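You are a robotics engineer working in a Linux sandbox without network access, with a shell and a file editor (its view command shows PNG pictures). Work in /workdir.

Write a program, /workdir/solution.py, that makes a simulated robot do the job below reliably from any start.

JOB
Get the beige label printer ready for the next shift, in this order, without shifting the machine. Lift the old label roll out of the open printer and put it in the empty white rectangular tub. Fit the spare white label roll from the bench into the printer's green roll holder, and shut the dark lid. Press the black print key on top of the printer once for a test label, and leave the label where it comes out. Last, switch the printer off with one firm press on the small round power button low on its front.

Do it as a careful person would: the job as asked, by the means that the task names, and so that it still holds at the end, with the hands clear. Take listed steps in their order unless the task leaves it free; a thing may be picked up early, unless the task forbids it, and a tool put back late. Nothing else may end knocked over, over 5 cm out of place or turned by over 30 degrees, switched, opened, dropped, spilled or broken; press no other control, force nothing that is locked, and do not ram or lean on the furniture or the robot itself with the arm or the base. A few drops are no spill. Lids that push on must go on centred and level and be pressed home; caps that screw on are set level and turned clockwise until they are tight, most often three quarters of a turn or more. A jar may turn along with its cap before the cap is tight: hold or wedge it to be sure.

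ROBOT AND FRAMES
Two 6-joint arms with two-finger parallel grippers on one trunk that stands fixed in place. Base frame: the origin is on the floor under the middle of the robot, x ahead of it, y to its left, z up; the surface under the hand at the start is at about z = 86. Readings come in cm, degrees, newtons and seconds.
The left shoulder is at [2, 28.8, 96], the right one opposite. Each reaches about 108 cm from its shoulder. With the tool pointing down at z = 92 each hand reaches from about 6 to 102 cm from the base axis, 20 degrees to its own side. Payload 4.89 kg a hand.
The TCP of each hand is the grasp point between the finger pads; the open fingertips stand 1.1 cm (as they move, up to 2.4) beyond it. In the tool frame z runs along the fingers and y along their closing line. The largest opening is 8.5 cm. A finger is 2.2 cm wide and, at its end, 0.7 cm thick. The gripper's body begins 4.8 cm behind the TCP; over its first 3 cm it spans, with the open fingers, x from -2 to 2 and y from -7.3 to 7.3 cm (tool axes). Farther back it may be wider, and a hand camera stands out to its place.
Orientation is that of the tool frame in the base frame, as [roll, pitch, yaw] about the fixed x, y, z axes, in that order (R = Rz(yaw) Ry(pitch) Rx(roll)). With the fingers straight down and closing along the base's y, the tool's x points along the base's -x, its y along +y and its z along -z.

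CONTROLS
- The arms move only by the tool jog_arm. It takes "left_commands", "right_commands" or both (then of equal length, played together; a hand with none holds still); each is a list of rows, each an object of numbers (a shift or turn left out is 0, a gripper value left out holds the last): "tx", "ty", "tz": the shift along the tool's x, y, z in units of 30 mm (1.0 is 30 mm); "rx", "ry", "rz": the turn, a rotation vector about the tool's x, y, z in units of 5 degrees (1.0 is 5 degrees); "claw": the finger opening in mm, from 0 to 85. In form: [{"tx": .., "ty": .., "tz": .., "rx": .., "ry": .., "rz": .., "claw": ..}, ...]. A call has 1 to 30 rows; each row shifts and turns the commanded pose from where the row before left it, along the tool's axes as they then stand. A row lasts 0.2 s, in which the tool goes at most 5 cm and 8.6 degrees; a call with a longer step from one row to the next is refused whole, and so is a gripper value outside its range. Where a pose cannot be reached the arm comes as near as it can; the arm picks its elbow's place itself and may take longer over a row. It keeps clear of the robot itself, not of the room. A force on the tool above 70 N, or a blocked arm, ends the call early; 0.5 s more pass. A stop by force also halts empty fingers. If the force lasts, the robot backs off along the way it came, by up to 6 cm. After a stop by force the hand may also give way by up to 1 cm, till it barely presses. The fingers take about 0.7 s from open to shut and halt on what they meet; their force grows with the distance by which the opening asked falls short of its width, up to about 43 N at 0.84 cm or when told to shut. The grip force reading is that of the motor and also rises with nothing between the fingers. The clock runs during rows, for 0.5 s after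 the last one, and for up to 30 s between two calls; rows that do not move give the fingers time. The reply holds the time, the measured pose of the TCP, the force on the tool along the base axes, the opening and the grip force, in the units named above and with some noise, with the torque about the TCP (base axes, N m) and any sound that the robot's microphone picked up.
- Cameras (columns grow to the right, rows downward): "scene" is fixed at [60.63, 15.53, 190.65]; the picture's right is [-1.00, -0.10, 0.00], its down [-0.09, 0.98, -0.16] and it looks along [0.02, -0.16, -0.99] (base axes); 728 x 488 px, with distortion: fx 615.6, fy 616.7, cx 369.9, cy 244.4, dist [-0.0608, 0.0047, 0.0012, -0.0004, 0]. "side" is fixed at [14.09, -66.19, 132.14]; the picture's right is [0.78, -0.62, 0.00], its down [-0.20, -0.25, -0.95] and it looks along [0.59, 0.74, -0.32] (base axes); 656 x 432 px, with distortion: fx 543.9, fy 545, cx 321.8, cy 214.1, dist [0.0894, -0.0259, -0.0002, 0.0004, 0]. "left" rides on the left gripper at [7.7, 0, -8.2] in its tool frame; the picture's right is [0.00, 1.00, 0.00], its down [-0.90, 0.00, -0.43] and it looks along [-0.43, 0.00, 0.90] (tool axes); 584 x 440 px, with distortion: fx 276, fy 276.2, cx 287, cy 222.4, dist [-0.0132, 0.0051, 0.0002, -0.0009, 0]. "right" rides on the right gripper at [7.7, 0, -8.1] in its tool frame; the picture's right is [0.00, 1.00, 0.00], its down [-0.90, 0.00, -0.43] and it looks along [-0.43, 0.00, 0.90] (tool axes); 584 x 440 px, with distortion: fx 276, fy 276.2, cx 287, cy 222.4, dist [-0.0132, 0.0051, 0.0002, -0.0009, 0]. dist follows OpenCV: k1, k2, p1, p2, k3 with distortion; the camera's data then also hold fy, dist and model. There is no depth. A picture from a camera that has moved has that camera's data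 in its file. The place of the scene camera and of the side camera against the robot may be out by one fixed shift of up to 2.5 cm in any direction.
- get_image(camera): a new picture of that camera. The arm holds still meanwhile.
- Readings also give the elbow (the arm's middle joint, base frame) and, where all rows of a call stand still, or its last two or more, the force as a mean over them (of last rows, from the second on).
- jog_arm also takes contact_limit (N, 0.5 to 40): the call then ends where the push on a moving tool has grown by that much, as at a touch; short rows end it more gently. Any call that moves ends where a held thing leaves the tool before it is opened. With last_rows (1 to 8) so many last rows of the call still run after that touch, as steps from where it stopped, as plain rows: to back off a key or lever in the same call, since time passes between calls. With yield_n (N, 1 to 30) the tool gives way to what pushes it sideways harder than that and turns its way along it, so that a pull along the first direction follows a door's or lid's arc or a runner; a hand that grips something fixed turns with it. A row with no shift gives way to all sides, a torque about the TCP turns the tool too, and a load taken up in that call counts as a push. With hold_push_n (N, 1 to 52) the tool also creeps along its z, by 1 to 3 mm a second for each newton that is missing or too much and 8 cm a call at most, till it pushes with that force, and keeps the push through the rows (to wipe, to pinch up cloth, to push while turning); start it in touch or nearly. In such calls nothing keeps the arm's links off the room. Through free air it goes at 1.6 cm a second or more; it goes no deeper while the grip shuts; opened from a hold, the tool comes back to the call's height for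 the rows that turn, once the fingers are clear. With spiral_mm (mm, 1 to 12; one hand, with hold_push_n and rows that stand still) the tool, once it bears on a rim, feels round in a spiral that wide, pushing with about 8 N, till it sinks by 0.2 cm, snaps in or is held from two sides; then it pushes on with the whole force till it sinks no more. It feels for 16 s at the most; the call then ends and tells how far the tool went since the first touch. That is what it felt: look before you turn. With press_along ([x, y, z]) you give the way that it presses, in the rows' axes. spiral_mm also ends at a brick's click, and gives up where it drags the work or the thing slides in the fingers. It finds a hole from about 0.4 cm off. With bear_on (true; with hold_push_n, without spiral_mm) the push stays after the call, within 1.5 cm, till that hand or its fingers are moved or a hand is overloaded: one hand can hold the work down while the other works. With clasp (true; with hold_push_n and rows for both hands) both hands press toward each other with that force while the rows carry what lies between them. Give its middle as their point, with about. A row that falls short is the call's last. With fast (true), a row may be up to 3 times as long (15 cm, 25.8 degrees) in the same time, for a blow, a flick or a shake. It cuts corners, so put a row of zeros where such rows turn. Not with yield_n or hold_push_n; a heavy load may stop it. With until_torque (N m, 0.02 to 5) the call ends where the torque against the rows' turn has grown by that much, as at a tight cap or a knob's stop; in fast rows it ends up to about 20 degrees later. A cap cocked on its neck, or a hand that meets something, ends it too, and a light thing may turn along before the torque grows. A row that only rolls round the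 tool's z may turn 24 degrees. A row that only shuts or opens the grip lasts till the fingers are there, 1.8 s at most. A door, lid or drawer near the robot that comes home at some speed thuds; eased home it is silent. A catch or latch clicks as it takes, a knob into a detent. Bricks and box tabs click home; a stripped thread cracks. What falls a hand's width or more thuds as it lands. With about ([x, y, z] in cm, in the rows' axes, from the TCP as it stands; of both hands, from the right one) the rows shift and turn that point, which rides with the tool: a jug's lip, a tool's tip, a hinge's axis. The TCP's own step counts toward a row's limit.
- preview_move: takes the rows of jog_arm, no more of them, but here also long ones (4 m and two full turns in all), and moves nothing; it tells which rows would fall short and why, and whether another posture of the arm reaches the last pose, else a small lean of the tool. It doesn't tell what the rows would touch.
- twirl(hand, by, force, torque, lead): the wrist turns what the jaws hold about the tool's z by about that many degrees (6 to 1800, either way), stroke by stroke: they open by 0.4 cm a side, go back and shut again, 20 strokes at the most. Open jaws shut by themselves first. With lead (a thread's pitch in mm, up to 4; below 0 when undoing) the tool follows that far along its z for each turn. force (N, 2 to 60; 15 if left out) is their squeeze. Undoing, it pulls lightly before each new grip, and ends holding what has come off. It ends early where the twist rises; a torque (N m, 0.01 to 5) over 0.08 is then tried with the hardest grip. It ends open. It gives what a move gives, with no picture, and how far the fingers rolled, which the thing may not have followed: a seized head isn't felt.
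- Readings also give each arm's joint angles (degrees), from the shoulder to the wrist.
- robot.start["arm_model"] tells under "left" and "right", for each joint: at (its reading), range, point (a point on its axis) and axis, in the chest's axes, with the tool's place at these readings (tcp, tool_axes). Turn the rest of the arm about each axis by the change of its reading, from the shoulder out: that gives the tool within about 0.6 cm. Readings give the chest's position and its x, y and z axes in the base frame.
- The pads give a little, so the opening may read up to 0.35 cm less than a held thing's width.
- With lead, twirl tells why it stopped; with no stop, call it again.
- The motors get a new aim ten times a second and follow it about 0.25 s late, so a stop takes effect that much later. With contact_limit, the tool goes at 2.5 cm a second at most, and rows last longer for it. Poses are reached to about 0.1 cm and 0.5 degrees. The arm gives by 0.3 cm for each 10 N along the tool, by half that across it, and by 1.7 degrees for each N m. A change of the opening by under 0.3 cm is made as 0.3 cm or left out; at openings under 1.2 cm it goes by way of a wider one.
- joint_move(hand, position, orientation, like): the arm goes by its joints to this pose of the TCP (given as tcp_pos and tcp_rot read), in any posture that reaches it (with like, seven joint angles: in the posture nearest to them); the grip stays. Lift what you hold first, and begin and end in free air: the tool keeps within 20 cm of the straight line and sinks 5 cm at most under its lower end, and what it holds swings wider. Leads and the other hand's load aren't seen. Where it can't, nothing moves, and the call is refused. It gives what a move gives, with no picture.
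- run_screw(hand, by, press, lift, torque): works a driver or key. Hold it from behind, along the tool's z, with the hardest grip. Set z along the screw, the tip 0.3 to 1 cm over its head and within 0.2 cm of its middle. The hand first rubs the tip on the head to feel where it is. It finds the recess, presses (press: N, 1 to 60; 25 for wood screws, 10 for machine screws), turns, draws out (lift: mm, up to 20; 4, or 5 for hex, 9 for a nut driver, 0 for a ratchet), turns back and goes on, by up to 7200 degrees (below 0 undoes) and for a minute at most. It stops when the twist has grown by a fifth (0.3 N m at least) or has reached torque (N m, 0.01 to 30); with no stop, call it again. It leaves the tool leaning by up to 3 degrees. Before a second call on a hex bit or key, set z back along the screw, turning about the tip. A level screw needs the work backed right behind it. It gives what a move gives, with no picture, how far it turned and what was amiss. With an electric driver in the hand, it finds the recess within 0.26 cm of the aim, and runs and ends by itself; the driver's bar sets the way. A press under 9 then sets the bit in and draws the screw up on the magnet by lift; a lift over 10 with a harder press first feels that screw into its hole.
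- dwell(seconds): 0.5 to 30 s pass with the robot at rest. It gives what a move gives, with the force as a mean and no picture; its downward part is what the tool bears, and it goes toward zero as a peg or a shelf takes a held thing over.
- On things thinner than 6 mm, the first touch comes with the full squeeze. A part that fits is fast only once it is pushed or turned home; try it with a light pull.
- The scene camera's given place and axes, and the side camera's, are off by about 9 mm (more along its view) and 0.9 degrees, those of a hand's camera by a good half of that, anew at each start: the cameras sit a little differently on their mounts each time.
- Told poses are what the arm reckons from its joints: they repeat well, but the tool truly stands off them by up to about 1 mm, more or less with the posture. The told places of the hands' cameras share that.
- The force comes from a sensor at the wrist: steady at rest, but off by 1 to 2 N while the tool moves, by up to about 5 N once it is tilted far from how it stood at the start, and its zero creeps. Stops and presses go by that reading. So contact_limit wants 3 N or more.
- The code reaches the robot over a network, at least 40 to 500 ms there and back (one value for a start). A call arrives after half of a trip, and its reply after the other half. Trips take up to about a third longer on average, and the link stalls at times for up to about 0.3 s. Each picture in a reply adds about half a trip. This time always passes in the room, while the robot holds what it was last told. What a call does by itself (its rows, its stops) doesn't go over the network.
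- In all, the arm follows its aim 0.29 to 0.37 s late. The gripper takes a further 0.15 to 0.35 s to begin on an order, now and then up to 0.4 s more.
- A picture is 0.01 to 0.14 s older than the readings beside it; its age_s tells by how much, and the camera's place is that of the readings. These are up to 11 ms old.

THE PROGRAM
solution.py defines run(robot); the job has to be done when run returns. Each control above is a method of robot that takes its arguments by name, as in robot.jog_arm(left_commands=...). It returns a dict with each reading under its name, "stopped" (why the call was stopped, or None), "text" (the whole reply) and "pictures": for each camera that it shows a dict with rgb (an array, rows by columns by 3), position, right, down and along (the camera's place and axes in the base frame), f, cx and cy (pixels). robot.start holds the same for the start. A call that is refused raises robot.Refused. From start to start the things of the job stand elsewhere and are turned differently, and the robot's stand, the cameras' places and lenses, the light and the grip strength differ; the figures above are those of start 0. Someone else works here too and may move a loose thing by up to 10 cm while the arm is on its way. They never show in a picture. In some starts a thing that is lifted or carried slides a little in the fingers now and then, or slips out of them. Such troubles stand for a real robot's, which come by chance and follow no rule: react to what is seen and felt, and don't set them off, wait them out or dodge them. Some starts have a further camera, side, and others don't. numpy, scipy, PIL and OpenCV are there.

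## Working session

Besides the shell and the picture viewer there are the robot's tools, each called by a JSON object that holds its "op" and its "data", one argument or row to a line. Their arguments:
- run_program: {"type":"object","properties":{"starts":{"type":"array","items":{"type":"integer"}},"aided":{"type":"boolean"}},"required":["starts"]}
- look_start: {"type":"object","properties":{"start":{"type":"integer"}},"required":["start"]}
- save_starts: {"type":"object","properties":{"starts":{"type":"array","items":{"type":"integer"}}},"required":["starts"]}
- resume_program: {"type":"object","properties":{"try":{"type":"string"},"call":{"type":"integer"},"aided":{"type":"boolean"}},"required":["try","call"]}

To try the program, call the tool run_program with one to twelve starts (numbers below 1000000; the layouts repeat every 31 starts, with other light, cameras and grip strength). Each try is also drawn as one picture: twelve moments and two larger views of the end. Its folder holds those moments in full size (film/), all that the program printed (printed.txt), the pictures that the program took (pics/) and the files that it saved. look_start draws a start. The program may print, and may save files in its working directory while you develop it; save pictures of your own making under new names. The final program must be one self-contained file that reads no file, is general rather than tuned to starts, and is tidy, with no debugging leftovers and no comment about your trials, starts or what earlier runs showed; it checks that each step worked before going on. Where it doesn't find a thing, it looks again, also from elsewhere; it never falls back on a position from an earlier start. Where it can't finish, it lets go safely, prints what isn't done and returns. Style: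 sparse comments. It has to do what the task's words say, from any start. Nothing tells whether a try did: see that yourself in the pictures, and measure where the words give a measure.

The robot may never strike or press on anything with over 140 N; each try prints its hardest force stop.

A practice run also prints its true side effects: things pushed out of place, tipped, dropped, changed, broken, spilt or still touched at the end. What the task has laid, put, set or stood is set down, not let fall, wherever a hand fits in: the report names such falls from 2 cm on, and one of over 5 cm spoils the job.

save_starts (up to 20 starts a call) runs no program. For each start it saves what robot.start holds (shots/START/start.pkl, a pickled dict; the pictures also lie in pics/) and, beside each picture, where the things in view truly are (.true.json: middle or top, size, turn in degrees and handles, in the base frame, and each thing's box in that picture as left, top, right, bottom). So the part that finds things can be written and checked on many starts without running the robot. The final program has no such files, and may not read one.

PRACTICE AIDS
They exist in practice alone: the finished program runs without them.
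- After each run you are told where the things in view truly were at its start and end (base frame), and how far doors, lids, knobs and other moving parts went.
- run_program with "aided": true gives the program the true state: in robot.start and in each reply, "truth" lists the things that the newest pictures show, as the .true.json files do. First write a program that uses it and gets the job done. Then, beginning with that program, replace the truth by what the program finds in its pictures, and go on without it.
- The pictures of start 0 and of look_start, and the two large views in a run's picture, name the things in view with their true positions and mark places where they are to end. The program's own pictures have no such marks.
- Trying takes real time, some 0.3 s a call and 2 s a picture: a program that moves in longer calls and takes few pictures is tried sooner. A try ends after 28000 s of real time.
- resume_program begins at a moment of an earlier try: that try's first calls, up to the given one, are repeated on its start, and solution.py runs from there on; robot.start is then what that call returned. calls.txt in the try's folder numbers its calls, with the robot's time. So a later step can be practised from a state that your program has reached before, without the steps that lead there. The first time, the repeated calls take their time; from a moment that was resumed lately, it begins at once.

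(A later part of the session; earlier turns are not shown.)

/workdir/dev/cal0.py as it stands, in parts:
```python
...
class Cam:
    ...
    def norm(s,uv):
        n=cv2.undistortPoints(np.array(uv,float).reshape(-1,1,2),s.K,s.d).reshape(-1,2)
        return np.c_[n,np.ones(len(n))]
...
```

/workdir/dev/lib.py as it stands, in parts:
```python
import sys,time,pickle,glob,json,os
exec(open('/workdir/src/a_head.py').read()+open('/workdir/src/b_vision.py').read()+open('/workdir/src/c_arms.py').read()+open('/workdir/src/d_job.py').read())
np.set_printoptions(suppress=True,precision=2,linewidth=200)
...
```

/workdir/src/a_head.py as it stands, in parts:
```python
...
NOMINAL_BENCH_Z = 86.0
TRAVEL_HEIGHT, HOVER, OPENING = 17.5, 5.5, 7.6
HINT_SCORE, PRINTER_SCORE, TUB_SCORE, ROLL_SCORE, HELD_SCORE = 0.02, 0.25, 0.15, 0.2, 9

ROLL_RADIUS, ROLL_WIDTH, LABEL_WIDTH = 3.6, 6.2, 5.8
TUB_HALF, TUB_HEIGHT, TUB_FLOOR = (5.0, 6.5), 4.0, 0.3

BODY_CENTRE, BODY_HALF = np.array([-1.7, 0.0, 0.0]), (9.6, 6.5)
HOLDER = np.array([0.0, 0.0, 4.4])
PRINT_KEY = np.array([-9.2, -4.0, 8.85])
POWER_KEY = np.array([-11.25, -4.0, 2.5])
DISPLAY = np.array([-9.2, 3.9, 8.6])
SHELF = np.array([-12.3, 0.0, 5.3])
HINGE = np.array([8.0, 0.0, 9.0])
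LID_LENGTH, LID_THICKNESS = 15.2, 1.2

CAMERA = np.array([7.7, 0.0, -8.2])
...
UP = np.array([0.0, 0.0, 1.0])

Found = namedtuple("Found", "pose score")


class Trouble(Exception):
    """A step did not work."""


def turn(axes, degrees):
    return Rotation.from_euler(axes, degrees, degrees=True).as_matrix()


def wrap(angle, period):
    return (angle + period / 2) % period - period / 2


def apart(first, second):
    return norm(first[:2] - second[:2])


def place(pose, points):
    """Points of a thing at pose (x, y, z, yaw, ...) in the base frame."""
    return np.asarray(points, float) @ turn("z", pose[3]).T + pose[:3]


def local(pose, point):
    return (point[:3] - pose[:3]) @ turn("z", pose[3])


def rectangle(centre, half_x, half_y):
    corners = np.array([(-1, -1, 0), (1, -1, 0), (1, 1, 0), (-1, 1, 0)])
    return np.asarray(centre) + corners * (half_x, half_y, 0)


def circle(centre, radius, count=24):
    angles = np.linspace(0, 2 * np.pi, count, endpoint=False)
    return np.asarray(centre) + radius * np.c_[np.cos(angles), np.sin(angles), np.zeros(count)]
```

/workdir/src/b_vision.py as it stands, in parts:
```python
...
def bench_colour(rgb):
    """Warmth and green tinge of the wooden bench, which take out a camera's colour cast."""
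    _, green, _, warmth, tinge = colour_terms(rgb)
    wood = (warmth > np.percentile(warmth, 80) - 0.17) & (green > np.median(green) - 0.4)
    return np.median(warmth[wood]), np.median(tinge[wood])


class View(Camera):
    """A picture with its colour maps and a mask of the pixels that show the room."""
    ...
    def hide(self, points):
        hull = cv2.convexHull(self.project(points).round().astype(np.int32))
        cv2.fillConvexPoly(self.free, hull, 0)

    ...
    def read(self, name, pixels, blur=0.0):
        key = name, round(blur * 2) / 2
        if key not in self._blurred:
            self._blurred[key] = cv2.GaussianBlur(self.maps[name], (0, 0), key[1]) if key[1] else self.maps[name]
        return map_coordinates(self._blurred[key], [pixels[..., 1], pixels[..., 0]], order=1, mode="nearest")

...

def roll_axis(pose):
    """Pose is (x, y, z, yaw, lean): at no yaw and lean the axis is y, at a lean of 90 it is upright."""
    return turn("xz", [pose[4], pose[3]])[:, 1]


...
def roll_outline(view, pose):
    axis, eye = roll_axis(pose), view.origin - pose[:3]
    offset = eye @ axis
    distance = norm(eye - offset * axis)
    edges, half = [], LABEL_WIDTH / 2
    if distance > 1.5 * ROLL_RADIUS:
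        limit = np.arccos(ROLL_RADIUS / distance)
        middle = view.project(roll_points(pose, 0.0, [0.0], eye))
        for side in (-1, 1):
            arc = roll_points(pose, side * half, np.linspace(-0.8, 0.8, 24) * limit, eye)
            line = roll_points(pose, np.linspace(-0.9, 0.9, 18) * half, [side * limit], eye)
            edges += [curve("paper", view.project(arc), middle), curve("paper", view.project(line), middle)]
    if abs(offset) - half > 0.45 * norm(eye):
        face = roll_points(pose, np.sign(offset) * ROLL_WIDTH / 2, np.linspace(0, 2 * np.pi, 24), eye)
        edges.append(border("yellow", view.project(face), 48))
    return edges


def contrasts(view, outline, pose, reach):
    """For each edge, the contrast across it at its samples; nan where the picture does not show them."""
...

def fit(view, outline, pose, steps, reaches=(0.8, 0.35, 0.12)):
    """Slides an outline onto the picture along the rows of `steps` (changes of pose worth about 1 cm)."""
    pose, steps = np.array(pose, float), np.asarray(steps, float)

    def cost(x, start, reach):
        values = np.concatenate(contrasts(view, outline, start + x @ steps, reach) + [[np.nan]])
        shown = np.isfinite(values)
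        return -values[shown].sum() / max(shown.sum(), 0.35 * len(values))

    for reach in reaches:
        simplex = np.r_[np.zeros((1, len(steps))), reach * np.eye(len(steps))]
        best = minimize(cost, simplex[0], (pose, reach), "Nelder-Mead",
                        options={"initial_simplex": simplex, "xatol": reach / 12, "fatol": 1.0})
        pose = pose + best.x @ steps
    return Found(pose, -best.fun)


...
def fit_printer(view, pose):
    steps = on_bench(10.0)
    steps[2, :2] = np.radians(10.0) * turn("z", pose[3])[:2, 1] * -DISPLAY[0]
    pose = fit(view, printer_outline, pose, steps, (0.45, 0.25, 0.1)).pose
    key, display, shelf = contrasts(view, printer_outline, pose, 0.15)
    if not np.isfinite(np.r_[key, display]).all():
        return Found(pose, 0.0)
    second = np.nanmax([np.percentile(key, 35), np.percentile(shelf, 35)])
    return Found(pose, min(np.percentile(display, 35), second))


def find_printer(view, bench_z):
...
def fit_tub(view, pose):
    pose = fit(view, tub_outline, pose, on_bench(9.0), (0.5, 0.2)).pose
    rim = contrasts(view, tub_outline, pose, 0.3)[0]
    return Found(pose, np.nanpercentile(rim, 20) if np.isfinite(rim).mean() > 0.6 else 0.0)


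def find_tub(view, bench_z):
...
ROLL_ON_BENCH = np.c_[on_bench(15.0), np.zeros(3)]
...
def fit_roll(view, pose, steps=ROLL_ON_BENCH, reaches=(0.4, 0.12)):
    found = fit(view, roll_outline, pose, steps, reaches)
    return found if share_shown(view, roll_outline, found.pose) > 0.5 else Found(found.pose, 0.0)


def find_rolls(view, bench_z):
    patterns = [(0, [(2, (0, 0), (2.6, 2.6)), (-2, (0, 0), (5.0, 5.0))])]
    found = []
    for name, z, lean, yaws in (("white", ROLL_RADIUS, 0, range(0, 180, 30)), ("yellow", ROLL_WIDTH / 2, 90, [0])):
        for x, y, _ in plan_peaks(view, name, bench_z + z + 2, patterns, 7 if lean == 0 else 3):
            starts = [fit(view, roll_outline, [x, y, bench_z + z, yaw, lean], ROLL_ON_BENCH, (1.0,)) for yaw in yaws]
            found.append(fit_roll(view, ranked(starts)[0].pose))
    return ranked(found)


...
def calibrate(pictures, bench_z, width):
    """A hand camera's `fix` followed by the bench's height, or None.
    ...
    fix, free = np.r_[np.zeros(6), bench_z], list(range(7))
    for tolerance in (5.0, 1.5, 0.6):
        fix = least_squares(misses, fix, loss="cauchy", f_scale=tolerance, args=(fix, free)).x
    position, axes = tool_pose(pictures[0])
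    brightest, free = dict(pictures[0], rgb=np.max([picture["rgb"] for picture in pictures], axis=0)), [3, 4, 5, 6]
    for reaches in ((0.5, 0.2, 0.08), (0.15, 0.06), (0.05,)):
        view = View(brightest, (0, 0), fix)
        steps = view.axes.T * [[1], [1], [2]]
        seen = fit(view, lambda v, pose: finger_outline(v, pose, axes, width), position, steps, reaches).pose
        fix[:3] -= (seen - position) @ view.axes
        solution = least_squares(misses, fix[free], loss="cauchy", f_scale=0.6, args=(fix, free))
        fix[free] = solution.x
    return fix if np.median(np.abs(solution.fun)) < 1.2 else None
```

View /workdir/view/m.png

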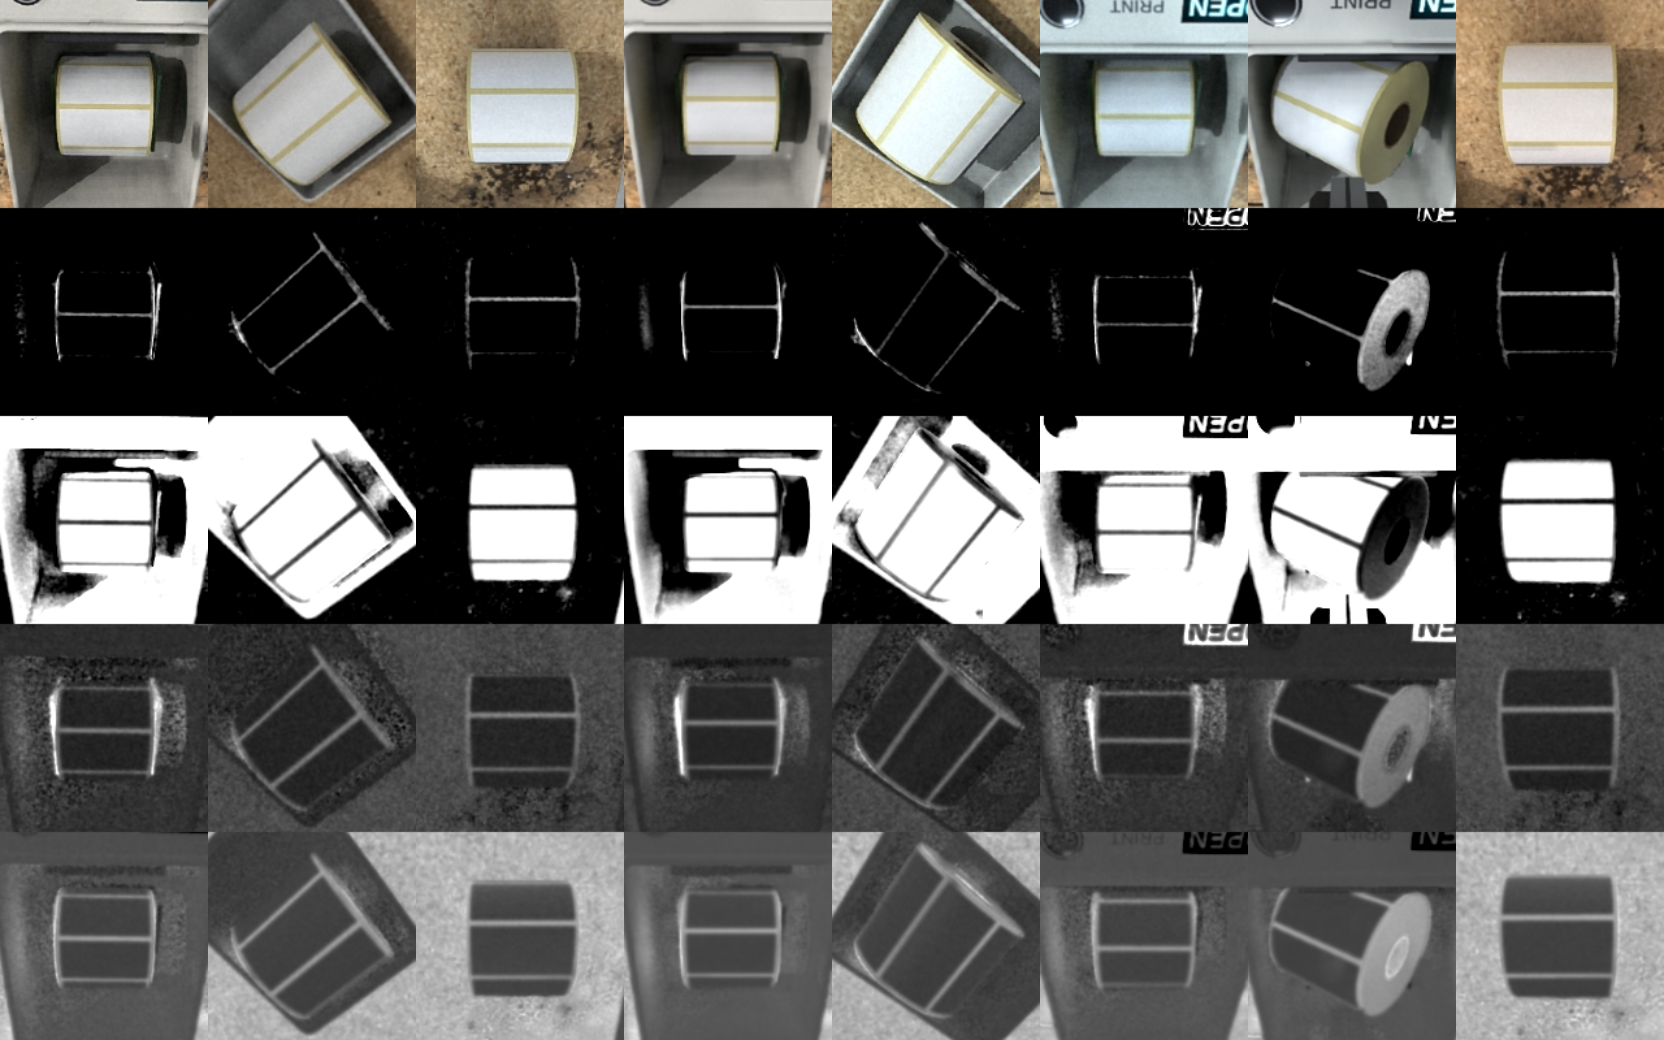

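```bash
cd /workdir && mkdir -p old && cp -r src old/src_v1 && python3 - <<'E'
import re
h=open('src/a_head.py').read()
h=h.replace('''TRAVEL_HEIGHT, HOVER, OPENING = 17.5, 5.5, 7.6
HINT_SCORE, PRINTER_SCORE, TUB_SCORE, ROLL_SCORE, HELD_SCORE = 0.02, 0.25, 0.15, 0.2, 9
''','''TRAVEL_HEIGHT, OVER_LID, HOVER = 18.7, 28.5, 6.0
HINT_SCORE, PRINTER_SCORE, TUB_SCORE, ROLL_SCORE = 0.02, 0.25, 0.15, 0.2
''')
h=h.replace('''TUB_HALF, TUB_HEIGHT, TUB_FLOOR = (5.0, 6.5), 4.0, 0.3

BODY_CENTRE, BODY_HALF = np.array([-1.7, 0.0, 0.0]), (9.6, 6.5)
''','''OPENINGS = {ROLL_WIDTH: 7.6, 2 * ROLL_RADIUS: 8.1}
TUB_HALF, TUB_HEIGHT, TUB_WALL, TUB_FLOOR = np.array([5.0, 6.5]), 4.0, 0.6, 0.3

BODY = np.array([(-11.3, -6.5, 0.0), (7.9, 6.5, 9.0)])
BAY = np.array([(-6.7, -6.1, 5.55), (7.4, 6.1, 15.0)])
''')
h=h.replace("LID_LENGTH, LID_THICKNESS = 15.2, 1.2","LID_LENGTH, LID_THICKNESS, LID_OPEN = 15.2, 1.2, 78.0")
h=h.replace('''Found = namedtuple("Found", "pose score")
''','''Found = namedtuple("Found", "pose score")
Load = namedtuple("Load", "centre axes width")
''')
h=h.replace('''def local(pose, point):
    return (point[:3] - pose[:3]) @ turn("z", pose[3])
''','''def local(pose, points):
    return (points[..., :3] - pose[:3]) @ turn("z", pose[3])


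def box_distance(points, low, high):
    """Distance from points to a box; negative inside it."""
    excess = np.maximum(low - points, points - high)
    return norm(np.maximum(excess, 0), axis=-1) + np.minimum(excess.max(-1), 0)
''')
open('src/a_head.py','w').write(h)

v=open('src/b_vision.py').read()
v=v.replace('''def fit(view, outline, pose, steps, reaches=(0.8, 0.35, 0.12)):
    """Slides an outline onto the picture along the rows of `steps` (changes of pose worth about 1 cm)."""''','''def fit(views, outline, pose, steps, reaches):
    """Slides an outline onto the pictures along the rows of `steps` (changes of pose worth about 1 cm)."""''')
v=v.replace("values = np.concatenate(contrasts(view, outline, start + x @ steps, reach) + [[np.nan]])","values = np.concatenate([edge for view in views for edge in contrasts(view, outline, start + x @ steps, reach)])")
v=v.replace("fit(view, printer_outline","fit([view], printer_outline").replace("fit(view, tub_outline","fit([view], tub_outline").replace("fit(view, lambda v","fit([view], lambda v")
v=v.replace("found = fit(view, roll_outline, pose, steps, reaches)","found = fit([view], roll_outline, pose, steps, reaches)").replace("starts = [fit(view, roll_outline","starts = [fit([view], roll_outline")
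v=v.replace('''def roll_axis(pose):
    """Pose is (x, y, z, yaw, lean): at no yaw and lean the axis is y, at a lean of 90 it is upright."""
    return turn("xz", [pose[4], pose[3]])[:, 1]
''','''def roll_axis(pose):
    """Pose is (x, y, z, yaw, lean): at no yaw and lean the axis is y, at a lean of 90 it is upright."""
    return turn("xz", [pose[4], pose[3]])[:, 1]
''')
v=v.replace("edges, half = [], LABEL_WIDTH / 2","edges, half = [('paper', np.zeros((1, 2)) - 99, np.zeros((1, 2)))], LABEL_WIDTH / 2")
open('src/b_vision.py','w').write(v)
E
cat > src/c_arms.py <<'E'
# ---------------------------------------------------------------- the arms
# A tool pose is a pair (position, axes); a path is a list of tool poses.

def tool(yaw=0.0, tilt=0.0, roll=0.0):
    """Axes of a tool whose fingers lean by `tilt` from straight down toward the heading `yaw`."""
    return turn("yz", [-tilt, yaw]) @ np.diag([-1.0, 1.0, -1.0]) @ turn("z", roll)


def fingertip(width):
    """How far the fingertips stand beyond the TCP at an opening."""
    return np.interp(width, (0, 3, 6.2, 7.6, 8.5), (2.4, 2.3, 1.85, 1.45, 1.1))


def touching(point, direction, axes):
    """The TCP at which shut fingers that move along `direction` first touch a point."""
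    corners = rectangle((0, 0, fingertip(0)), 1.1, 0.7) @ axes.T
    lead = corners @ direction
    return point - corners[lead > lead.max() - 0.02].mean(0)


def viewpoint(point, axes, distance):
    """The TCP at which the hand's camera has a point above the fingers in its picture."""
    return point[:3] - axes @ (CAMERA + distance * np.array([-0.2, 0.0, 0.98]))


def gripper_points(width):
    """Points that fill the fingers and outline the wrist and the camera, in the tool frame."""
    depth, u, v = np.meshgrid(np.arange(0, 9, 0.4), np.linspace(-1, 1, 7), np.linspace(0, 1, 5))
    half_x, thickness = np.interp(depth, (3.3, 4.7), (1.1, 2.0)), np.interp(depth, (0, 3.3, 4.7), (0.7, 1.4, 3.05))
    finger = np.stack([u * half_x, width / 2 + v * thickness, fingertip(width) - depth], -1).reshape(-1, 3)
    wrist = [circle((0, 0, -z), np.interp(z, (8, 14), (3.8, 5.0)), 32) for z in np.arange(8, 26, 0.8)]
    camera = [circle(CAMERA + (0, 0, z), 2.4) for z in (0, -1.2, -2.4)]
    return np.concatenate([finger, finger * (1, -1, 1), *wrist, *camera])


def between(start, path, step, spin_step):
    """The poses along a path, at most a step apart, from its start on."""
    poses = [start]
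    for (first, axes), (last, last_axes) in zip([start, *path], path):
        spin = Rotation.from_matrix(axes.T @ last_axes).as_rotvec(degrees=True)
        count = int(np.ceil(max(norm(last - first) / step, norm(spin) / spin_step) - 1e-6))
        poses += [(first + (last - first) * i / count,
                   axes @ Rotation.from_rotvec(spin * i / count, degrees=True).as_matrix()) for i in range(1, count + 1)]
    return poses


def rows_along(start, path, step, spin_step=8.0):
    poses, rows = between(start, path, step, spin_step), []
    for (first, axes), (last, last_axes) in zip(poses, poses[1:]):
        values = np.r_[(last - first) @ axes / 3, Rotation.from_matrix(axes.T @ last_axes).as_rotvec(degrees=True) / 5]
        rows.append(dict(zip(("tx", "ty", "tz", "rx", "ry", "rz"), values.tolist())))
    return rows


STILL = {"tx": 0.0}


class Hand:
    """One arm with its gripper and camera. `load` tells how a held roll lies in the tool frame."""

    def __init__(self, robot, name, readings):
        self.robot, self.name, self.readings = robot, name, readings
        self.shoulder = np.array(robot.start["arm_model"][name]["point"][0])
        self.fix = self.wood = self.load = None

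    @property
    def pose(self):
        return np.array(self.readings[self.name + "_tcp_pos"]), turn("xyz", self.readings[self.name + "_tcp_rot"])

    @property
    def width(self):
        return self.readings[self.name + "_gripper_width"]

    def awkwardness(self, position, axes):
        heading = np.degrees(np.arctan2(*(position[:2] - self.shoulder[:2])[::-1]))
        lean = np.degrees(np.arccos(np.clip(axes[:, 2] @ tool(heading, 10)[:, 2], -1, 1)))
        return lean + 0.15 * np.degrees(Rotation.from_matrix(axes.T @ tool(heading)).magnitude())

    def reaches(self, *path):
        rows = rows_along(self.pose, path, 60.0, 90.0) or [STILL]
        return "fall short" not in self.robot.preview_move(**{self.name + "_commands": rows})["text"]

    def play(self, rows, **options):
        for i in range(0, len(rows), 30):
            reply = self.robot.jog_arm(**{self.name + "_commands": rows[i:i + 30]}, **options)
            self.readings.update(reply)
            if self.load and (self.width < self.load.width - 0.7 or "left the tool" in str(reply["stopped"])):
                self.load = None
                raise Trouble("the roll slipped out of the fingers")
            if reply["stopped"]:
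                break
        return reply

    def move(self, *path, step=3.0, **options):
        """Follows a path through free air."""
        for _ in range(2):
            stopped = self.play(rows_along(self.pose, path, step) + [STILL], **options)["stopped"]
            miss = norm(self.pose[0] - path[-1][0])
            if stopped or miss > 1.5:
                raise Trouble(f"the {self.name} hand did not get there ({stopped or 'out of reach'})")
            if miss < 0.15:
                return
            path = path[-1:]

    def shift(self, offset, **options):
        self.move((self.pose[0] + offset, self.pose[1]), **options)

    def feel(self, position, step, limit):
        """Moves toward a position and tells whether a touch ended the move."""
        rows = rows_along(self.pose, [(position, self.pose[1])], step)
        return bool(self.play(rows + [STILL], contact_limit=limit)["stopped"])

    def grip(self, width):
        self.load = None
        self.play([{"claw": 10.0 * width}])
        self.play([STILL])

    def picture(self):
        return self.robot.get_image(camera=self.name)["pictures"][self.name]

    def look(self):
        """A view with the fingers and their load blanked out."""
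        view = View(self.picture(), self.wood, self.fix)
        position, axes = self.pose
        tip, gap = fingertip(self.width), self.width / 2
        finger = np.r_[rectangle((0, gap + 0.6, tip), 1.2, 0.45), rectangle((0, gap + 0.9, tip - 4), 1.2, 0.7)]
        link = np.r_[rectangle((0, gap + 1.2, tip - 3.8), 1.5, 1.0), rectangle((0, 4.6, -6), 2.0, 3.2)]
        for part, side in itertools.product((finger, link, rectangle((0, 3, -6), 3, 5)), (-1, 1)):
            view.hide(position + part * (1, side, 1) @ axes.T)
        if self.load:
            rims = np.concatenate([circle((0, 0, side * ROLL_WIDTH / 2), ROLL_RADIUS + 0.2) for side in (-1, 1)])
            view.hide(position + (self.load.centre + rims[:, [0, 2, 1]] @ self.load.axes.T) @ axes.T)
        return view


E
cat > src/d_job.py <<'E'
# ---------------------------------------------------------------- ways to hold a roll

def roll_in_fingers(tilt):
    """Where a roll lies in the tool frame when the fingertips stay clear of the holder's side plates."""
    height = 1.45 + 1.1 * np.sin(np.radians(abs(tilt)))
    return np.array([0.0, 0.0, fingertip(ROLL_WIDTH)]) - height * UP @ tool(0, tilt)


def grasps(roll):
    """Pairs of tool axes and load: by the roll's two faces, or round its middle."""
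    frame = turn("xz", [roll[4], roll[3]])
    if roll[4] == 90:
        frames = [turn("z", yaw) @ frame for yaw in range(0, 360, 20)]
    else:
        frames = [frame @ turn("y", spin) for spin in (0, -8, 8, -16, 16)]
    for flip in (0, 180):
        for tilt in (-20, -10, 0, 10, 17, 24, 30):
            yield frame @ tool(flip, tilt), Load(roll_in_fingers(tilt), tool(0, tilt).T, ROLL_WIDTH)
        for spun, tilt, aside in itertools.product(frames, range(-55, 36, 10), (0.0, -0.25, 0.25)):
            yield spun @ tool(flip + 90, tilt), Load(np.array([0, aside, 0.4]), tool(90, tilt).T, 2 * ROLL_RADIUS)


def approach(axes):
    """The steepest way up that open fingers can take without brushing what lies between them."""
    way = UP - axes[2, 1] * axes[:, 1]
    return way / norm(way)


# ---------------------------------------------------------------- the job

class Job:
    def __init__(self, robot):
        self.robot, self.readings = robot, dict(robot.start)
        self.left, self.right = (Hand(robot, name, self.readings) for name in ("left", "right"))
        self.bench_z = NOMINAL_BENCH_Z
        self.printer = self.tub = self.old = self.spare = self.free_spot = None
        self.key_clicked = False

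    # ---- getting about

    def clearance(self, points, position, axes):
        """How far points that ride with the tool stay from the bench, the tub and the printer with its lid open."""
        points = position + points @ axes.T
        if self.printer is None:
            return points[:, 2].min() - (self.bench_z + OVER_LID - 4.0)
        own = local(self.printer, points)
        lid = (-LID_LENGTH - 0.5, BODY[0, 1], 0), (0, BODY[1, 1], LID_THICKNESS)
        distances = [own[:, 2], np.maximum(box_distance(own, *BODY), -box_distance(own, *BAY)),
                     box_distance(own, SHELF - (1.2, 3.75, 1.0), SHELF + (1.2, 3.75, 0.2)),
                     box_distance((own - HINGE) @ turn("y", LID_OPEN), *lid)]
        if self.tub is not None:
            own, inner = local(self.tub, points), TUB_HALF - TUB_WALL
            distances.append(np.maximum(box_distance(own, np.r_[-TUB_HALF, 0], np.r_[TUB_HALF, TUB_HEIGHT]),
                                        -box_distance(own, np.r_[-inner, TUB_FLOOR], np.r_[inner, 2 * TUB_HEIGHT])))
        return np.min(distances)

    def over_bay(self, position):
        return self.printer is not None and box_distance(local(self.printer, position)[:2], *BAY[:, :2]) < 0

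    def above(self, position):
        """The place at travelling height over a position; out of the bay the way leans away from the lid."""
        point = np.r_[position[:2], max(position[2], self.bench_z + TRAVEL_HEIGHT)]
        if point[2] > position[2] + 1 and self.over_bay(position):
            point -= max(local(self.printer, position)[0], 0) * turn("z", self.printer[3])[:, 0]
        return point

    def travel(self, hand, position, axes):
        """Up, across and down again; a roll crosses the printer's side wall rather than its keys."""
        start, start_axes = hand.pose
        way = [(self.above(start), start_axes), (self.above(position), axes)]
        if hand.load and self.over_bay(start) != self.over_bay(position):
            outside, held = (position, start_axes) if self.over_bay(start) else (start, axes)
            side = np.sign(local(self.printer, outside)[1])
            way.insert(1, (place(self.printer, (-1.5, 9.0 * side, TRAVEL_HEIGHT)), held))
        points = gripper_points(hand.width)
        if min(self.clearance(points, *pose) for pose in between(way[0], way[1:], 2.0, 10.0)) < 0.2:
            way = [way[0], *[(np.r_[p[:2], max(p[2], self.bench_z + OVER_LID)], a) for p, a in way], way[-1]]
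        hand.move(*way, (position, axes), step=2.0 if hand.load else 3.5)

    def park(self, hand):
        position = np.array([40.0, hand.shoulder[1], self.bench_z + 30])
        if norm(hand.pose[0] - position) > 1:
            self.travel(hand, position, tool())

    def take_up(self, hand):
        self.park(self.right if hand is self.left else self.left)
        return hand

    # ---- looking

    def calibrate_cameras(self):
        hands = self.left, self.right
        for x in (56.0, 50.0, 62.0):
            pictures = {hand: [] for hand in hands}
            for yaw, tilt, aside in ((0, -10, 0), (40, 8, -7), (0, 32, -9), (0, 32, 9), (-40, 8, 7)):
                axes = tool(yaw, tilt)
                positions = [viewpoint(np.array([x, y + aside, self.bench_z]), axes, 30) for y in (14, -22)]
                rows = [rows_along(hand.pose, [(position, axes)], 3.5) for hand, position in zip(hands, positions)]
                left, right = (part + [STILL] * (max(map(len, rows)) + 2 - len(part)) for part in rows)
                self.readings.update(self.robot.jog_arm(left_commands=left[:30], right_commands=right[:30]))
                for hand in hands:
                    pictures[hand].append(hand.picture())
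            for hand in hands:
                hand.wood = np.median([bench_colour(p["rgb"][:int(p["cy"])]) for p in pictures[hand]], axis=0)
                if hand.fix is None:
                    hand.fix = calibrate(pictures[hand], self.bench_z, hand.width)
            if all(hand.fix is not None for hand in hands):
                self.bench_z = np.mean([hand.fix[6] for hand in hands])
                return
        raise Trouble("the hand cameras could not be calibrated")

    def look_at(self, hand, point, distance, yaw=0.0, leans=(0,)):
        """Views of a point, one for each sideways lean of the hand; none if it is out of reach."""
        views, points = [], gripper_points(hand.width)
        for lean in leans:
            for farther, tilt in itertools.product((0, 7, 14), (5, 11, 18, 30, 42)):
                axes = turn("xz", [lean, yaw]) @ tool(0, tilt)
                position = viewpoint(point, axes, distance + farther)
                position[2] = max(position[2], self.bench_z + TRAVEL_HEIGHT)
                if self.clearance(points, position, axes) > 1.5 and hand.reaches((position, axes)):
                    self.travel(hand, position, axes)
                    views.append(hand.look())
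                    break
            else:
                return []
        return views

    def hints(self, finder, pictures):
        found = [f for name in ("scene", "side") if name in pictures
                 for f in finder([View(pictures[name], bench_colour(pictures[name]["rgb"]))])[:2]]
        return [f.pose for f in found if f.score > HINT_SCORE]

    def places_to_look(self, hand, finder, guesses):
        yield from [guess for guess in guesses if guess is not None] or self.hints(finder, self.robot.start["pictures"])
        if not hand.load:
            self.park(hand)
        yield from self.hints(finder, self.robot.get_image(camera="scene")["pictures"])
        for x, y in itertools.product((55, 78), (28, 5, -18, -40)):
            yield np.array([x, y, self.bench_z, 0.0])

    def seek(self, name, hand, finder, least_score, guesses, look):
        """A thing's pose from close by: at a guess, where the fixed cameras suggest, or anywhere on the bench."""
        for spot in self.places_to_look(hand, finder, guesses):
            for _ in range(3):
                views = look(spot)
                found = [f for f in finder(views) if f.score > least_score] if views else []
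                if not found:
                    break
                if apart(found[0].pose, spot) < 4:
                    return found[0].pose, views
                spot = found[0].pose
        raise Trouble(f"the {name} is not to be seen")

    def seek_printer(self, hand):
        def look(spot):
            return self.look_at(hand, place(spot, (-6.5, 0, DISPLAY[2])), 20, spot[3])

        self.printer, views = self.seek("printer", hand, lambda views: find_printer(views[0], self.bench_z),
                                        PRINTER_SCORE, [self.printer], look)
        return views[0]

    def seek_tub(self, hand):
        def finder(views):
            return [f for f in find_tub(views[0], self.bench_z)
                    if box_distance(local(self.printer, f.pose)[:2], *BODY[:, :2]) > 2]

        def look(spot):
            return self.look_at(hand, spot[:3] + (3.0 if hand.load else 0.0, 0.0, 2.0), 26)

        self.tub, _ = self.seek("tub", hand, finder, TUB_SCORE, [self.tub], look)

    def seek_roll(self, hand, guesses, other):
        """A roll's pose; `other` is where the second roll was last seen."""
        def finder(views):
            return [f for f in find_rolls(views, self.bench_z) if apart(f.pose, other) > 11]

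        def look(spot):
            return self.look_at(hand, np.r_[spot[:2], self.bench_z + 5], 23, leans=(-20, 20))

        roll, _ = self.seek("roll", hand, finder, ROLL_SCORE, guesses, look)
        lean = abs(wrap(roll[4], 180))
        if self.seated(roll):
            return self.seat()
        if lean < 10 and roll[2] < self.bench_z + ROLL_RADIUS + 0.8:
            return np.r_[roll[:2], self.bench_z + ROLL_RADIUS, roll[3], 0.0]
        return np.r_[roll[:4], 90.0] if lean > 80 else roll

    def seat(self):
        return np.r_[place(self.printer, HOLDER), self.printer[3], 0.0]

    def seated(self, roll):
        return norm(roll[:3] - self.seat()[:3]) < 1.1 and abs(roll_axis(roll) @ roll_axis(self.seat())) > 0.975

    def in_tub(self, roll):
        own = local(self.tub, roll)
        return (np.abs(own[:2]) < TUB_HALF - 2.5).all() and own[2] < TUB_FLOOR + ROLL_RADIUS + 1.0

    # ---- handling a roll

    def choose(self, hand, centre, options):
        """The handiest of the pairs (axes, load) that is clear of things and in reach with a roll at `centre`."""
        def rank(option):
            axes, load = option
            return hand.awkwardness(centre, axes) + 40 * (load.width != ROLL_WIDTH) + 20 * abs(load.centre[1])

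        points, asked = {width: gripper_points(opening) for width, opening in OPENINGS.items()}, 0
        for axes, load in sorted((option for option in options if option[0][2, 2] < -0.5), key=rank):
            position = centre - axes @ load.centre
            path = [(p, axes) for p in (self.above(position), position + HOVER * approach(axes), position)]
            if all(self.clearance(points[load.width], *pose) > 0.15 for pose in path[::-1]):
                if hand.reaches(*path):
                    return position, axes, load
                asked += 1
                if asked > 30:
                    break
        if asked:
            raise OutOfReach(f"the {hand.name} hand cannot reach")
        return None

    def nudge(self, hand, roll):
        """Draws a roll by its top toward the middle of the bay, or away from the printer."""
        offset = (self.seat()[:3] - roll[:3]) * (1, 1, 0)
        offset *= 1.0 if self.over_bay(roll) else -1.0
        offset *= min(2.5, norm(offset)) / max(norm(offset), 1e-6)
        axes = tool(self.printer[3], 15)
        top = roll[:3] + (ROLL_RADIUS + 1.2) * UP
        start = touching(top - 0.7 * offset, -UP, axes)
        hand.grip(0)
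        self.travel(hand, start + UP, axes)
        if hand.feel(start - 3.5 * UP, 0.2, 3):
            hand.play(rows_along(hand.pose, [(hand.pose[0] + 1.7 * offset, axes)], 0.3) + [STILL], hold_push_n=4)
        hand.shift(4 * UP)

    def pick(self, hand, roll):
        chosen = self.choose(hand, roll[:3], grasps(roll))
        if chosen is None:
            self.nudge(hand, roll)
            raise Trouble("the fingers have no room round the roll")
        position, axes, load = chosen
        start = position + (4.0 if load.width == ROLL_WIDTH else HOVER) * approach(axes)
        hand.grip(OPENINGS[load.width])
        self.travel(hand, start, axes)
        seen = fit([hand.look()], roll_outline, roll, ROLL_ON_BENCH, (0.4, 0.12))
        if seen.score < ROLL_SCORE / 2 or apart(seen.pose, roll) > 1.2:
            raise Trouble("the roll is not where it was")
        if not hand.feel(position, 0.5, 6):
            hand.grip(0)
        if abs(hand.width - load.width) > 0.45:
            hand.grip(OPENINGS[load.width])
            hand.move((start, axes), step=1.0)
            raise Trouble("the fingers did not close on the roll")
        hand.load = load
        hand.shift(2.5 * UP, step=0.5, contact_limit=8)

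    def set_down(self, hand, centre, yaws):
        """Lays the held roll down by touch, with its middle at `centre` and at one of the yaws."""
        load = hand.load
        options = [(turn("yz", [spin, yaw]) @ load.axes.T, load) for yaw in yaws for spin in range(-28, 29, 7)]
        chosen = self.choose(hand, centre, options)
        if chosen is None:
            raise Trouble("there is no room to set the roll down")
        position, axes, _ = chosen
        self.travel(hand, position + (HOVER + 1.5) * UP, axes)
        if not hand.feel(position + 0.7 * UP, 0.4, 6):
            hand.feel(position - 1.0 * UP, 0.1, 4)
        if hand.pose[0][2] > position[2] + 2.2:
            hand.shift(2 * UP, step=1.0)
            raise Trouble("the roll met something on its way down")
        hand.grip(OPENINGS[load.width])
        hand.shift(HOVER * approach(axes), step=1.0)

    def lay_aside(self, hand):
        self.set_down(hand, self.free_spot[:3], self.free_spot[3] + np.array([0, 180]))

    # ---- the steps

    def survey(self, hand):
        if self.left.fix is None or self.right.fix is None:
            self.calibrate_cameras()
        self.seek_printer(self.take_up(hand))
        self.old = self.seat()
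        self.spare = self.free_spot = self.seek_roll(hand, [], self.old)

    def remove_old_roll(self, hand):
        if not hand.load:
            last_place = hand.pose[0]
            self.seek_tub(self.take_up(hand))
            self.seek_printer(hand)
            self.old = self.seek_roll(hand, [self.old, last_place], self.spare)
            self.pick(hand, self.old)
        self.seek_tub(hand)
        self.set_down(hand, self.tub[:3] + (TUB_FLOOR + ROLL_RADIUS) * UP, self.tub[3] + np.arange(0, 360, 90))
        self.old = self.seek_roll(hand, [self.tub], self.spare)
        self.seek_tub(hand)
        if not self.in_tub(self.old):
            raise Trouble("the old roll does not lie in the tub")

    def fit_spare_roll(self, hand):
        if not hand.load:
            last_place = hand.pose[0]
            self.seek_printer(self.take_up(hand))
            self.spare = self.seek_roll(hand, [self.spare, last_place], self.old)
            self.pick(hand, self.spare)
        if hand.load.width != ROLL_WIDTH:
            self.lay_aside(hand)
            self.spare = self.seek_roll(hand, [self.free_spot], self.old)
            self.pick(hand, self.spare)
        self.set_down(hand, self.seat()[:3], self.printer[3] + np.array([0, 180]))
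        self.spare = self.seek_roll(hand, [self.seat()], self.old)
        if not self.seated(self.spare):
            raise Trouble("the spare roll does not sit in the holder")

    def shut_lid(self, hand):
        self.take_up(hand).grip(0)
        self.seek_printer(hand)
        axes = tool(self.printer[3], 40)
        angles = np.radians(np.arange(LID_OPEN + 10, 15, -4))
        along, across = np.c_[-np.cos(angles), 0 * angles, np.sin(angles)], np.c_[np.sin(angles), 0 * angles, np.cos(angles)]
        arc = place(self.printer, HINGE + LID_LENGTH * along + LID_THICKNESS * across) - axes @ (1.1, 0, 0.4)
        self.travel(hand, arc[0] + 4.5 * UP, axes)
        hand.move(*[(p, axes) for p in arc], step=1.2, contact_limit=12)
        shut = touching(place(self.printer, HINGE + (-13, 0, LID_THICKNESS)), -UP, axes)
        touched = hand.feel(shut + 0.6 * UP, 0.4, 8) or hand.feel(shut - 0.6 * UP, 0.1, 6)
        height = hand.pose[0][2] - shut[2]
        hand.shift(3 * UP)
        if not touched or abs(height) > 0.5:
            raise Trouble("the lid did not come down")

    def press(self, hand, position, direction):
        """One even stroke onto a key and off again; tells whether it clicked."""
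        axes = hand.pose[1]
        hand.move((position - 0.7 * direction, axes), contact_limit=6)
        stroke = rows_along(hand.pose, [(position + 0.6 * direction, axes)], 0.06)
        back = rows_along((position, axes), [(position - 1.2 * direction, axes)], 0.4)
        return "click" in str(hand.play(stroke + back, contact_limit=5, last_rows=len(back)).get("heard"))

    def print_label(self, hand):
        self.seek_printer(self.take_up(hand))
        axes = tool(self.printer[3], 12)
        position = touching(place(self.printer, PRINT_KEY), -UP, axes)
        self.travel(hand, position + 2 * UP, axes)
        self.press(hand, position, -UP)
        self.readings.update(self.robot.dwell(seconds=2))

    def switch_off(self, hand):
        self.seek_printer(self.take_up(hand))
        frame = turn("z", self.printer[3])
        axes = tool(self.printer[3] + 45, 50, 70)
        position = touching(place(self.printer, POWER_KEY), frame[:, 0], axes)
        way = [(position + frame @ offset, axes) for offset in ((-10, -6, 12), (-5, -3, 3), (-1.2, 0, 0))]
        self.travel(hand, *way[0])
        hand.move(*way[1:], contact_limit=6)
        self.press(hand, position, frame[:, 0])
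        hand.move(*way[::-1])
        self.seek_printer(hand)


def run(robot):
    job = Job(robot)
    for step, hand in ((job.survey, job.left), (job.remove_old_roll, job.right), (job.fit_spare_roll, job.left),
                       (job.shut_lid, job.left), (job.print_label, job.left), (job.switch_off, job.left)):
        for attempt in range(6):
            try:
                step(hand)
                break
            except Trouble as trouble:
                print(trouble)
        else:
            return
    job.park(job.left)
    job.park(job.right)
E
python3 - <<'E'
h=open('/workdir/src/a_head.py').read()
h=h.replace('''    """A step did not work."""
''','''    """A step did not work."""


class OutOfReach(Trouble):
    """The other hand may do better."""
''')
open('/workdir/src/a_head.py','w').write(h)
E
cat > dev/t14.py <<'E'
exec(open('dev/lib.py').read())
class R: start=pickle.load(open('shots/0/start.pkl','rb'))
j=Job(R); j.printer=np.array([79.7,10,86,0.]); j.tub=np.array([64.5,-10.4,86,102.])
for h in (j.left,j.right): h.reaches=lambda *p:True
def show(name,c,t0):
    if c is None: print(name,None,round(time.time()-t0,2)); return
    p,A,l=c
    print(name,local(j.printer,p),'z',A[:,2],'y',A[:,1],l.centre,l.width,'clear %.2f'%j.clearance(gripper_points(OPENINGS[l.width]),p,A),round(time.time()-t0,2))
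for name,loc,yaw,lean in (('seat',(0,0,4.4),0,0),('bench',(-17.4,16,3.6),0,0),('s11',(-2.1,-.6,6.6),3,39),('mid',(0,-.6,6.6),3,39),('x-1.5',(-1.5,-.6,6.6),3,39),('x2',(2,-.6,6.6),3,39),('upright',(-3,-12,3.1),0,90),('upbay',(0,0,8.3),0,90),('cross',(0,0,6.8),90,0),('wall',(0,-9.7,3.6),0,0)):
    roll=np.r_[place(j.printer,loc),yaw,lean]; t0=time.time()
    c=j.choose(j.right,roll[:3],grasps(roll)); show(name,c,t0)
    if c:
        l=c[2]
        for nm,ce,yaws in (('tub',j.tub[:3]+3.9*UP,j.tub[3]+np.arange(0,360,90)),('seat',j.seat()[:3],[0,180]),('free',place(j.printer,(-17.4,16,3.6)),[0,180])):
            if nm=='seat' and l.width!=ROLL_WIDTH: continue
            t0=time.time(); show('    '+nm,j.choose(j.right if nm=='tub' else j.left,ce,[(turn("yz", [spin, yaw]) @ l.axes.T, l) for yaw in yaws for spin in range(-28, 29, 7)]),t0)
E
python3 dev/t14.py
```

```text
seat [-0.32  0.    7.86] z [ 0.17  0.   -0.98] y [0. 1. 0.] [0.28 0.   3.47] 6.2 clear 0.69 0.04
    tub [-15.51 -20.47   7.36] z [ 0.17  0.04 -0.98] y [-0.21  0.98  0.  ] [0.28 0.   3.47] 6.2 clear 1.74 0.01
    seat [-0.32  0.    7.86] z [ 0.17  0.   -0.98] y [0. 1. 0.] [0.28 0.   3.47] 6.2 clear 0.69 0.01
    free [-17.72  16.     7.06] z [ 0.17  0.   -0.98] y [0. 1. 0.] [0.28 0.   3.47] 6.2 clear 5.44 0.01
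bench [-17.72  16.     7.06] z [ 0.17  0.   -0.98] y [0. 1. 0.] [0.28 0.   3.47] 6.2 clear 5.44 0.04
    tub [-15.51 -20.47   7.36] z [ 0.17  0.04 -0.98] y [-0.21  0.98  0.  ] [0.28 0.   3.47] 6.2 clear 1.74 0.01
    seat [-0.32  0.    7.86] z [ 0.17  0.   -0.98] y [0. 1. 0.] [0.28 0.   3.47] 6.2 clear 0.69 0.01
    free [-17.72  16.     7.06] z [ 0.17  0.   -0.98] y [0. 1. 0.] [0.28 0.   3.47] 6.2 clear 5.44 0.01
s11 None 0.26
mid None 0.25
x-1.5 None 0.26
x2 None 0.26
upright [ -3.15 -12.18   3.43] z [ 0.37  0.44 -0.82] y [-0.77  0.64  0.  ] [0.  0.  0.4] 7.2 clear 0.97 0.06
    tub [-15.13 -20.72   4.13] z [-0.17  0.8  -0.57] y [0.98 0.21 0.  ] [0.  0.  0.4] 7.2 clear 0.42 0.01
    free [-17.46  16.33   3.82] z [ 0.14 -0.82 -0.56] y [-0.97  0.   -0.24] [0.  0.  0.4] 7.2 clear 1.10 0.01
upbay [-0.2  -0.11  8.63] z [ 0.5   0.29 -0.82] y [-0.5   0.87  0.  ] [0.  0.  0.4] 7.2 clear 0.46 0.06
    tub [-15.13 -20.72   4.13] z [-0.17  0.8  -0.57] y [0.98 0.21 0.  ] [0.  0.  0.4] 7.2 clear 0.42 0.01
    free [-17.46  16.33   3.82] z [ 0.14 -0.82 -0.56] y [-0.97  0.   -0.24] [0.  0.  0.4] 7.2 clear 1.10 0.01
cross [-0.03  0.    7.2 ] z [ 0.09 -0.   -1.  ] y [0. 1. 0.] [0.  0.  0.4] 7.2 clear 0.30 0.05
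    tub [-15.24 -20.44   4.3 ] z [ 0.1   0.11 -0.99] y [-0.97 -0.21 -0.12] [0.  0.  0.4] 7.2 clear 0.61 0.01
    free [-17.45  16.03   4.  ] z [ 0.12 -0.09 -0.99] y [ 0.99 -0.    0.12] [0.  0.  0.4] 7.2 clear 2.08 0.01
wall [-0.06 -9.73  3.99] z [ 0.14  0.09 -0.99] y [-0.99  0.   -0.14] [0.  0.  0.4] 7.2 clear 1.55 0.05
    tub [-15.24 -20.44   4.3 ] z [ 0.1   0.11 -0.99] y [-0.97 -0.21 -0.12] [0.  0.  0.4] 7.2 clear 0.61 0.01
    free [-17.45  16.03   4.  ] z [ 0.12 -0.09 -0.99] y [ 0.99 -0.    0.12] [0.  0.  0.4] 7.2 clear 2.08 0.01
```

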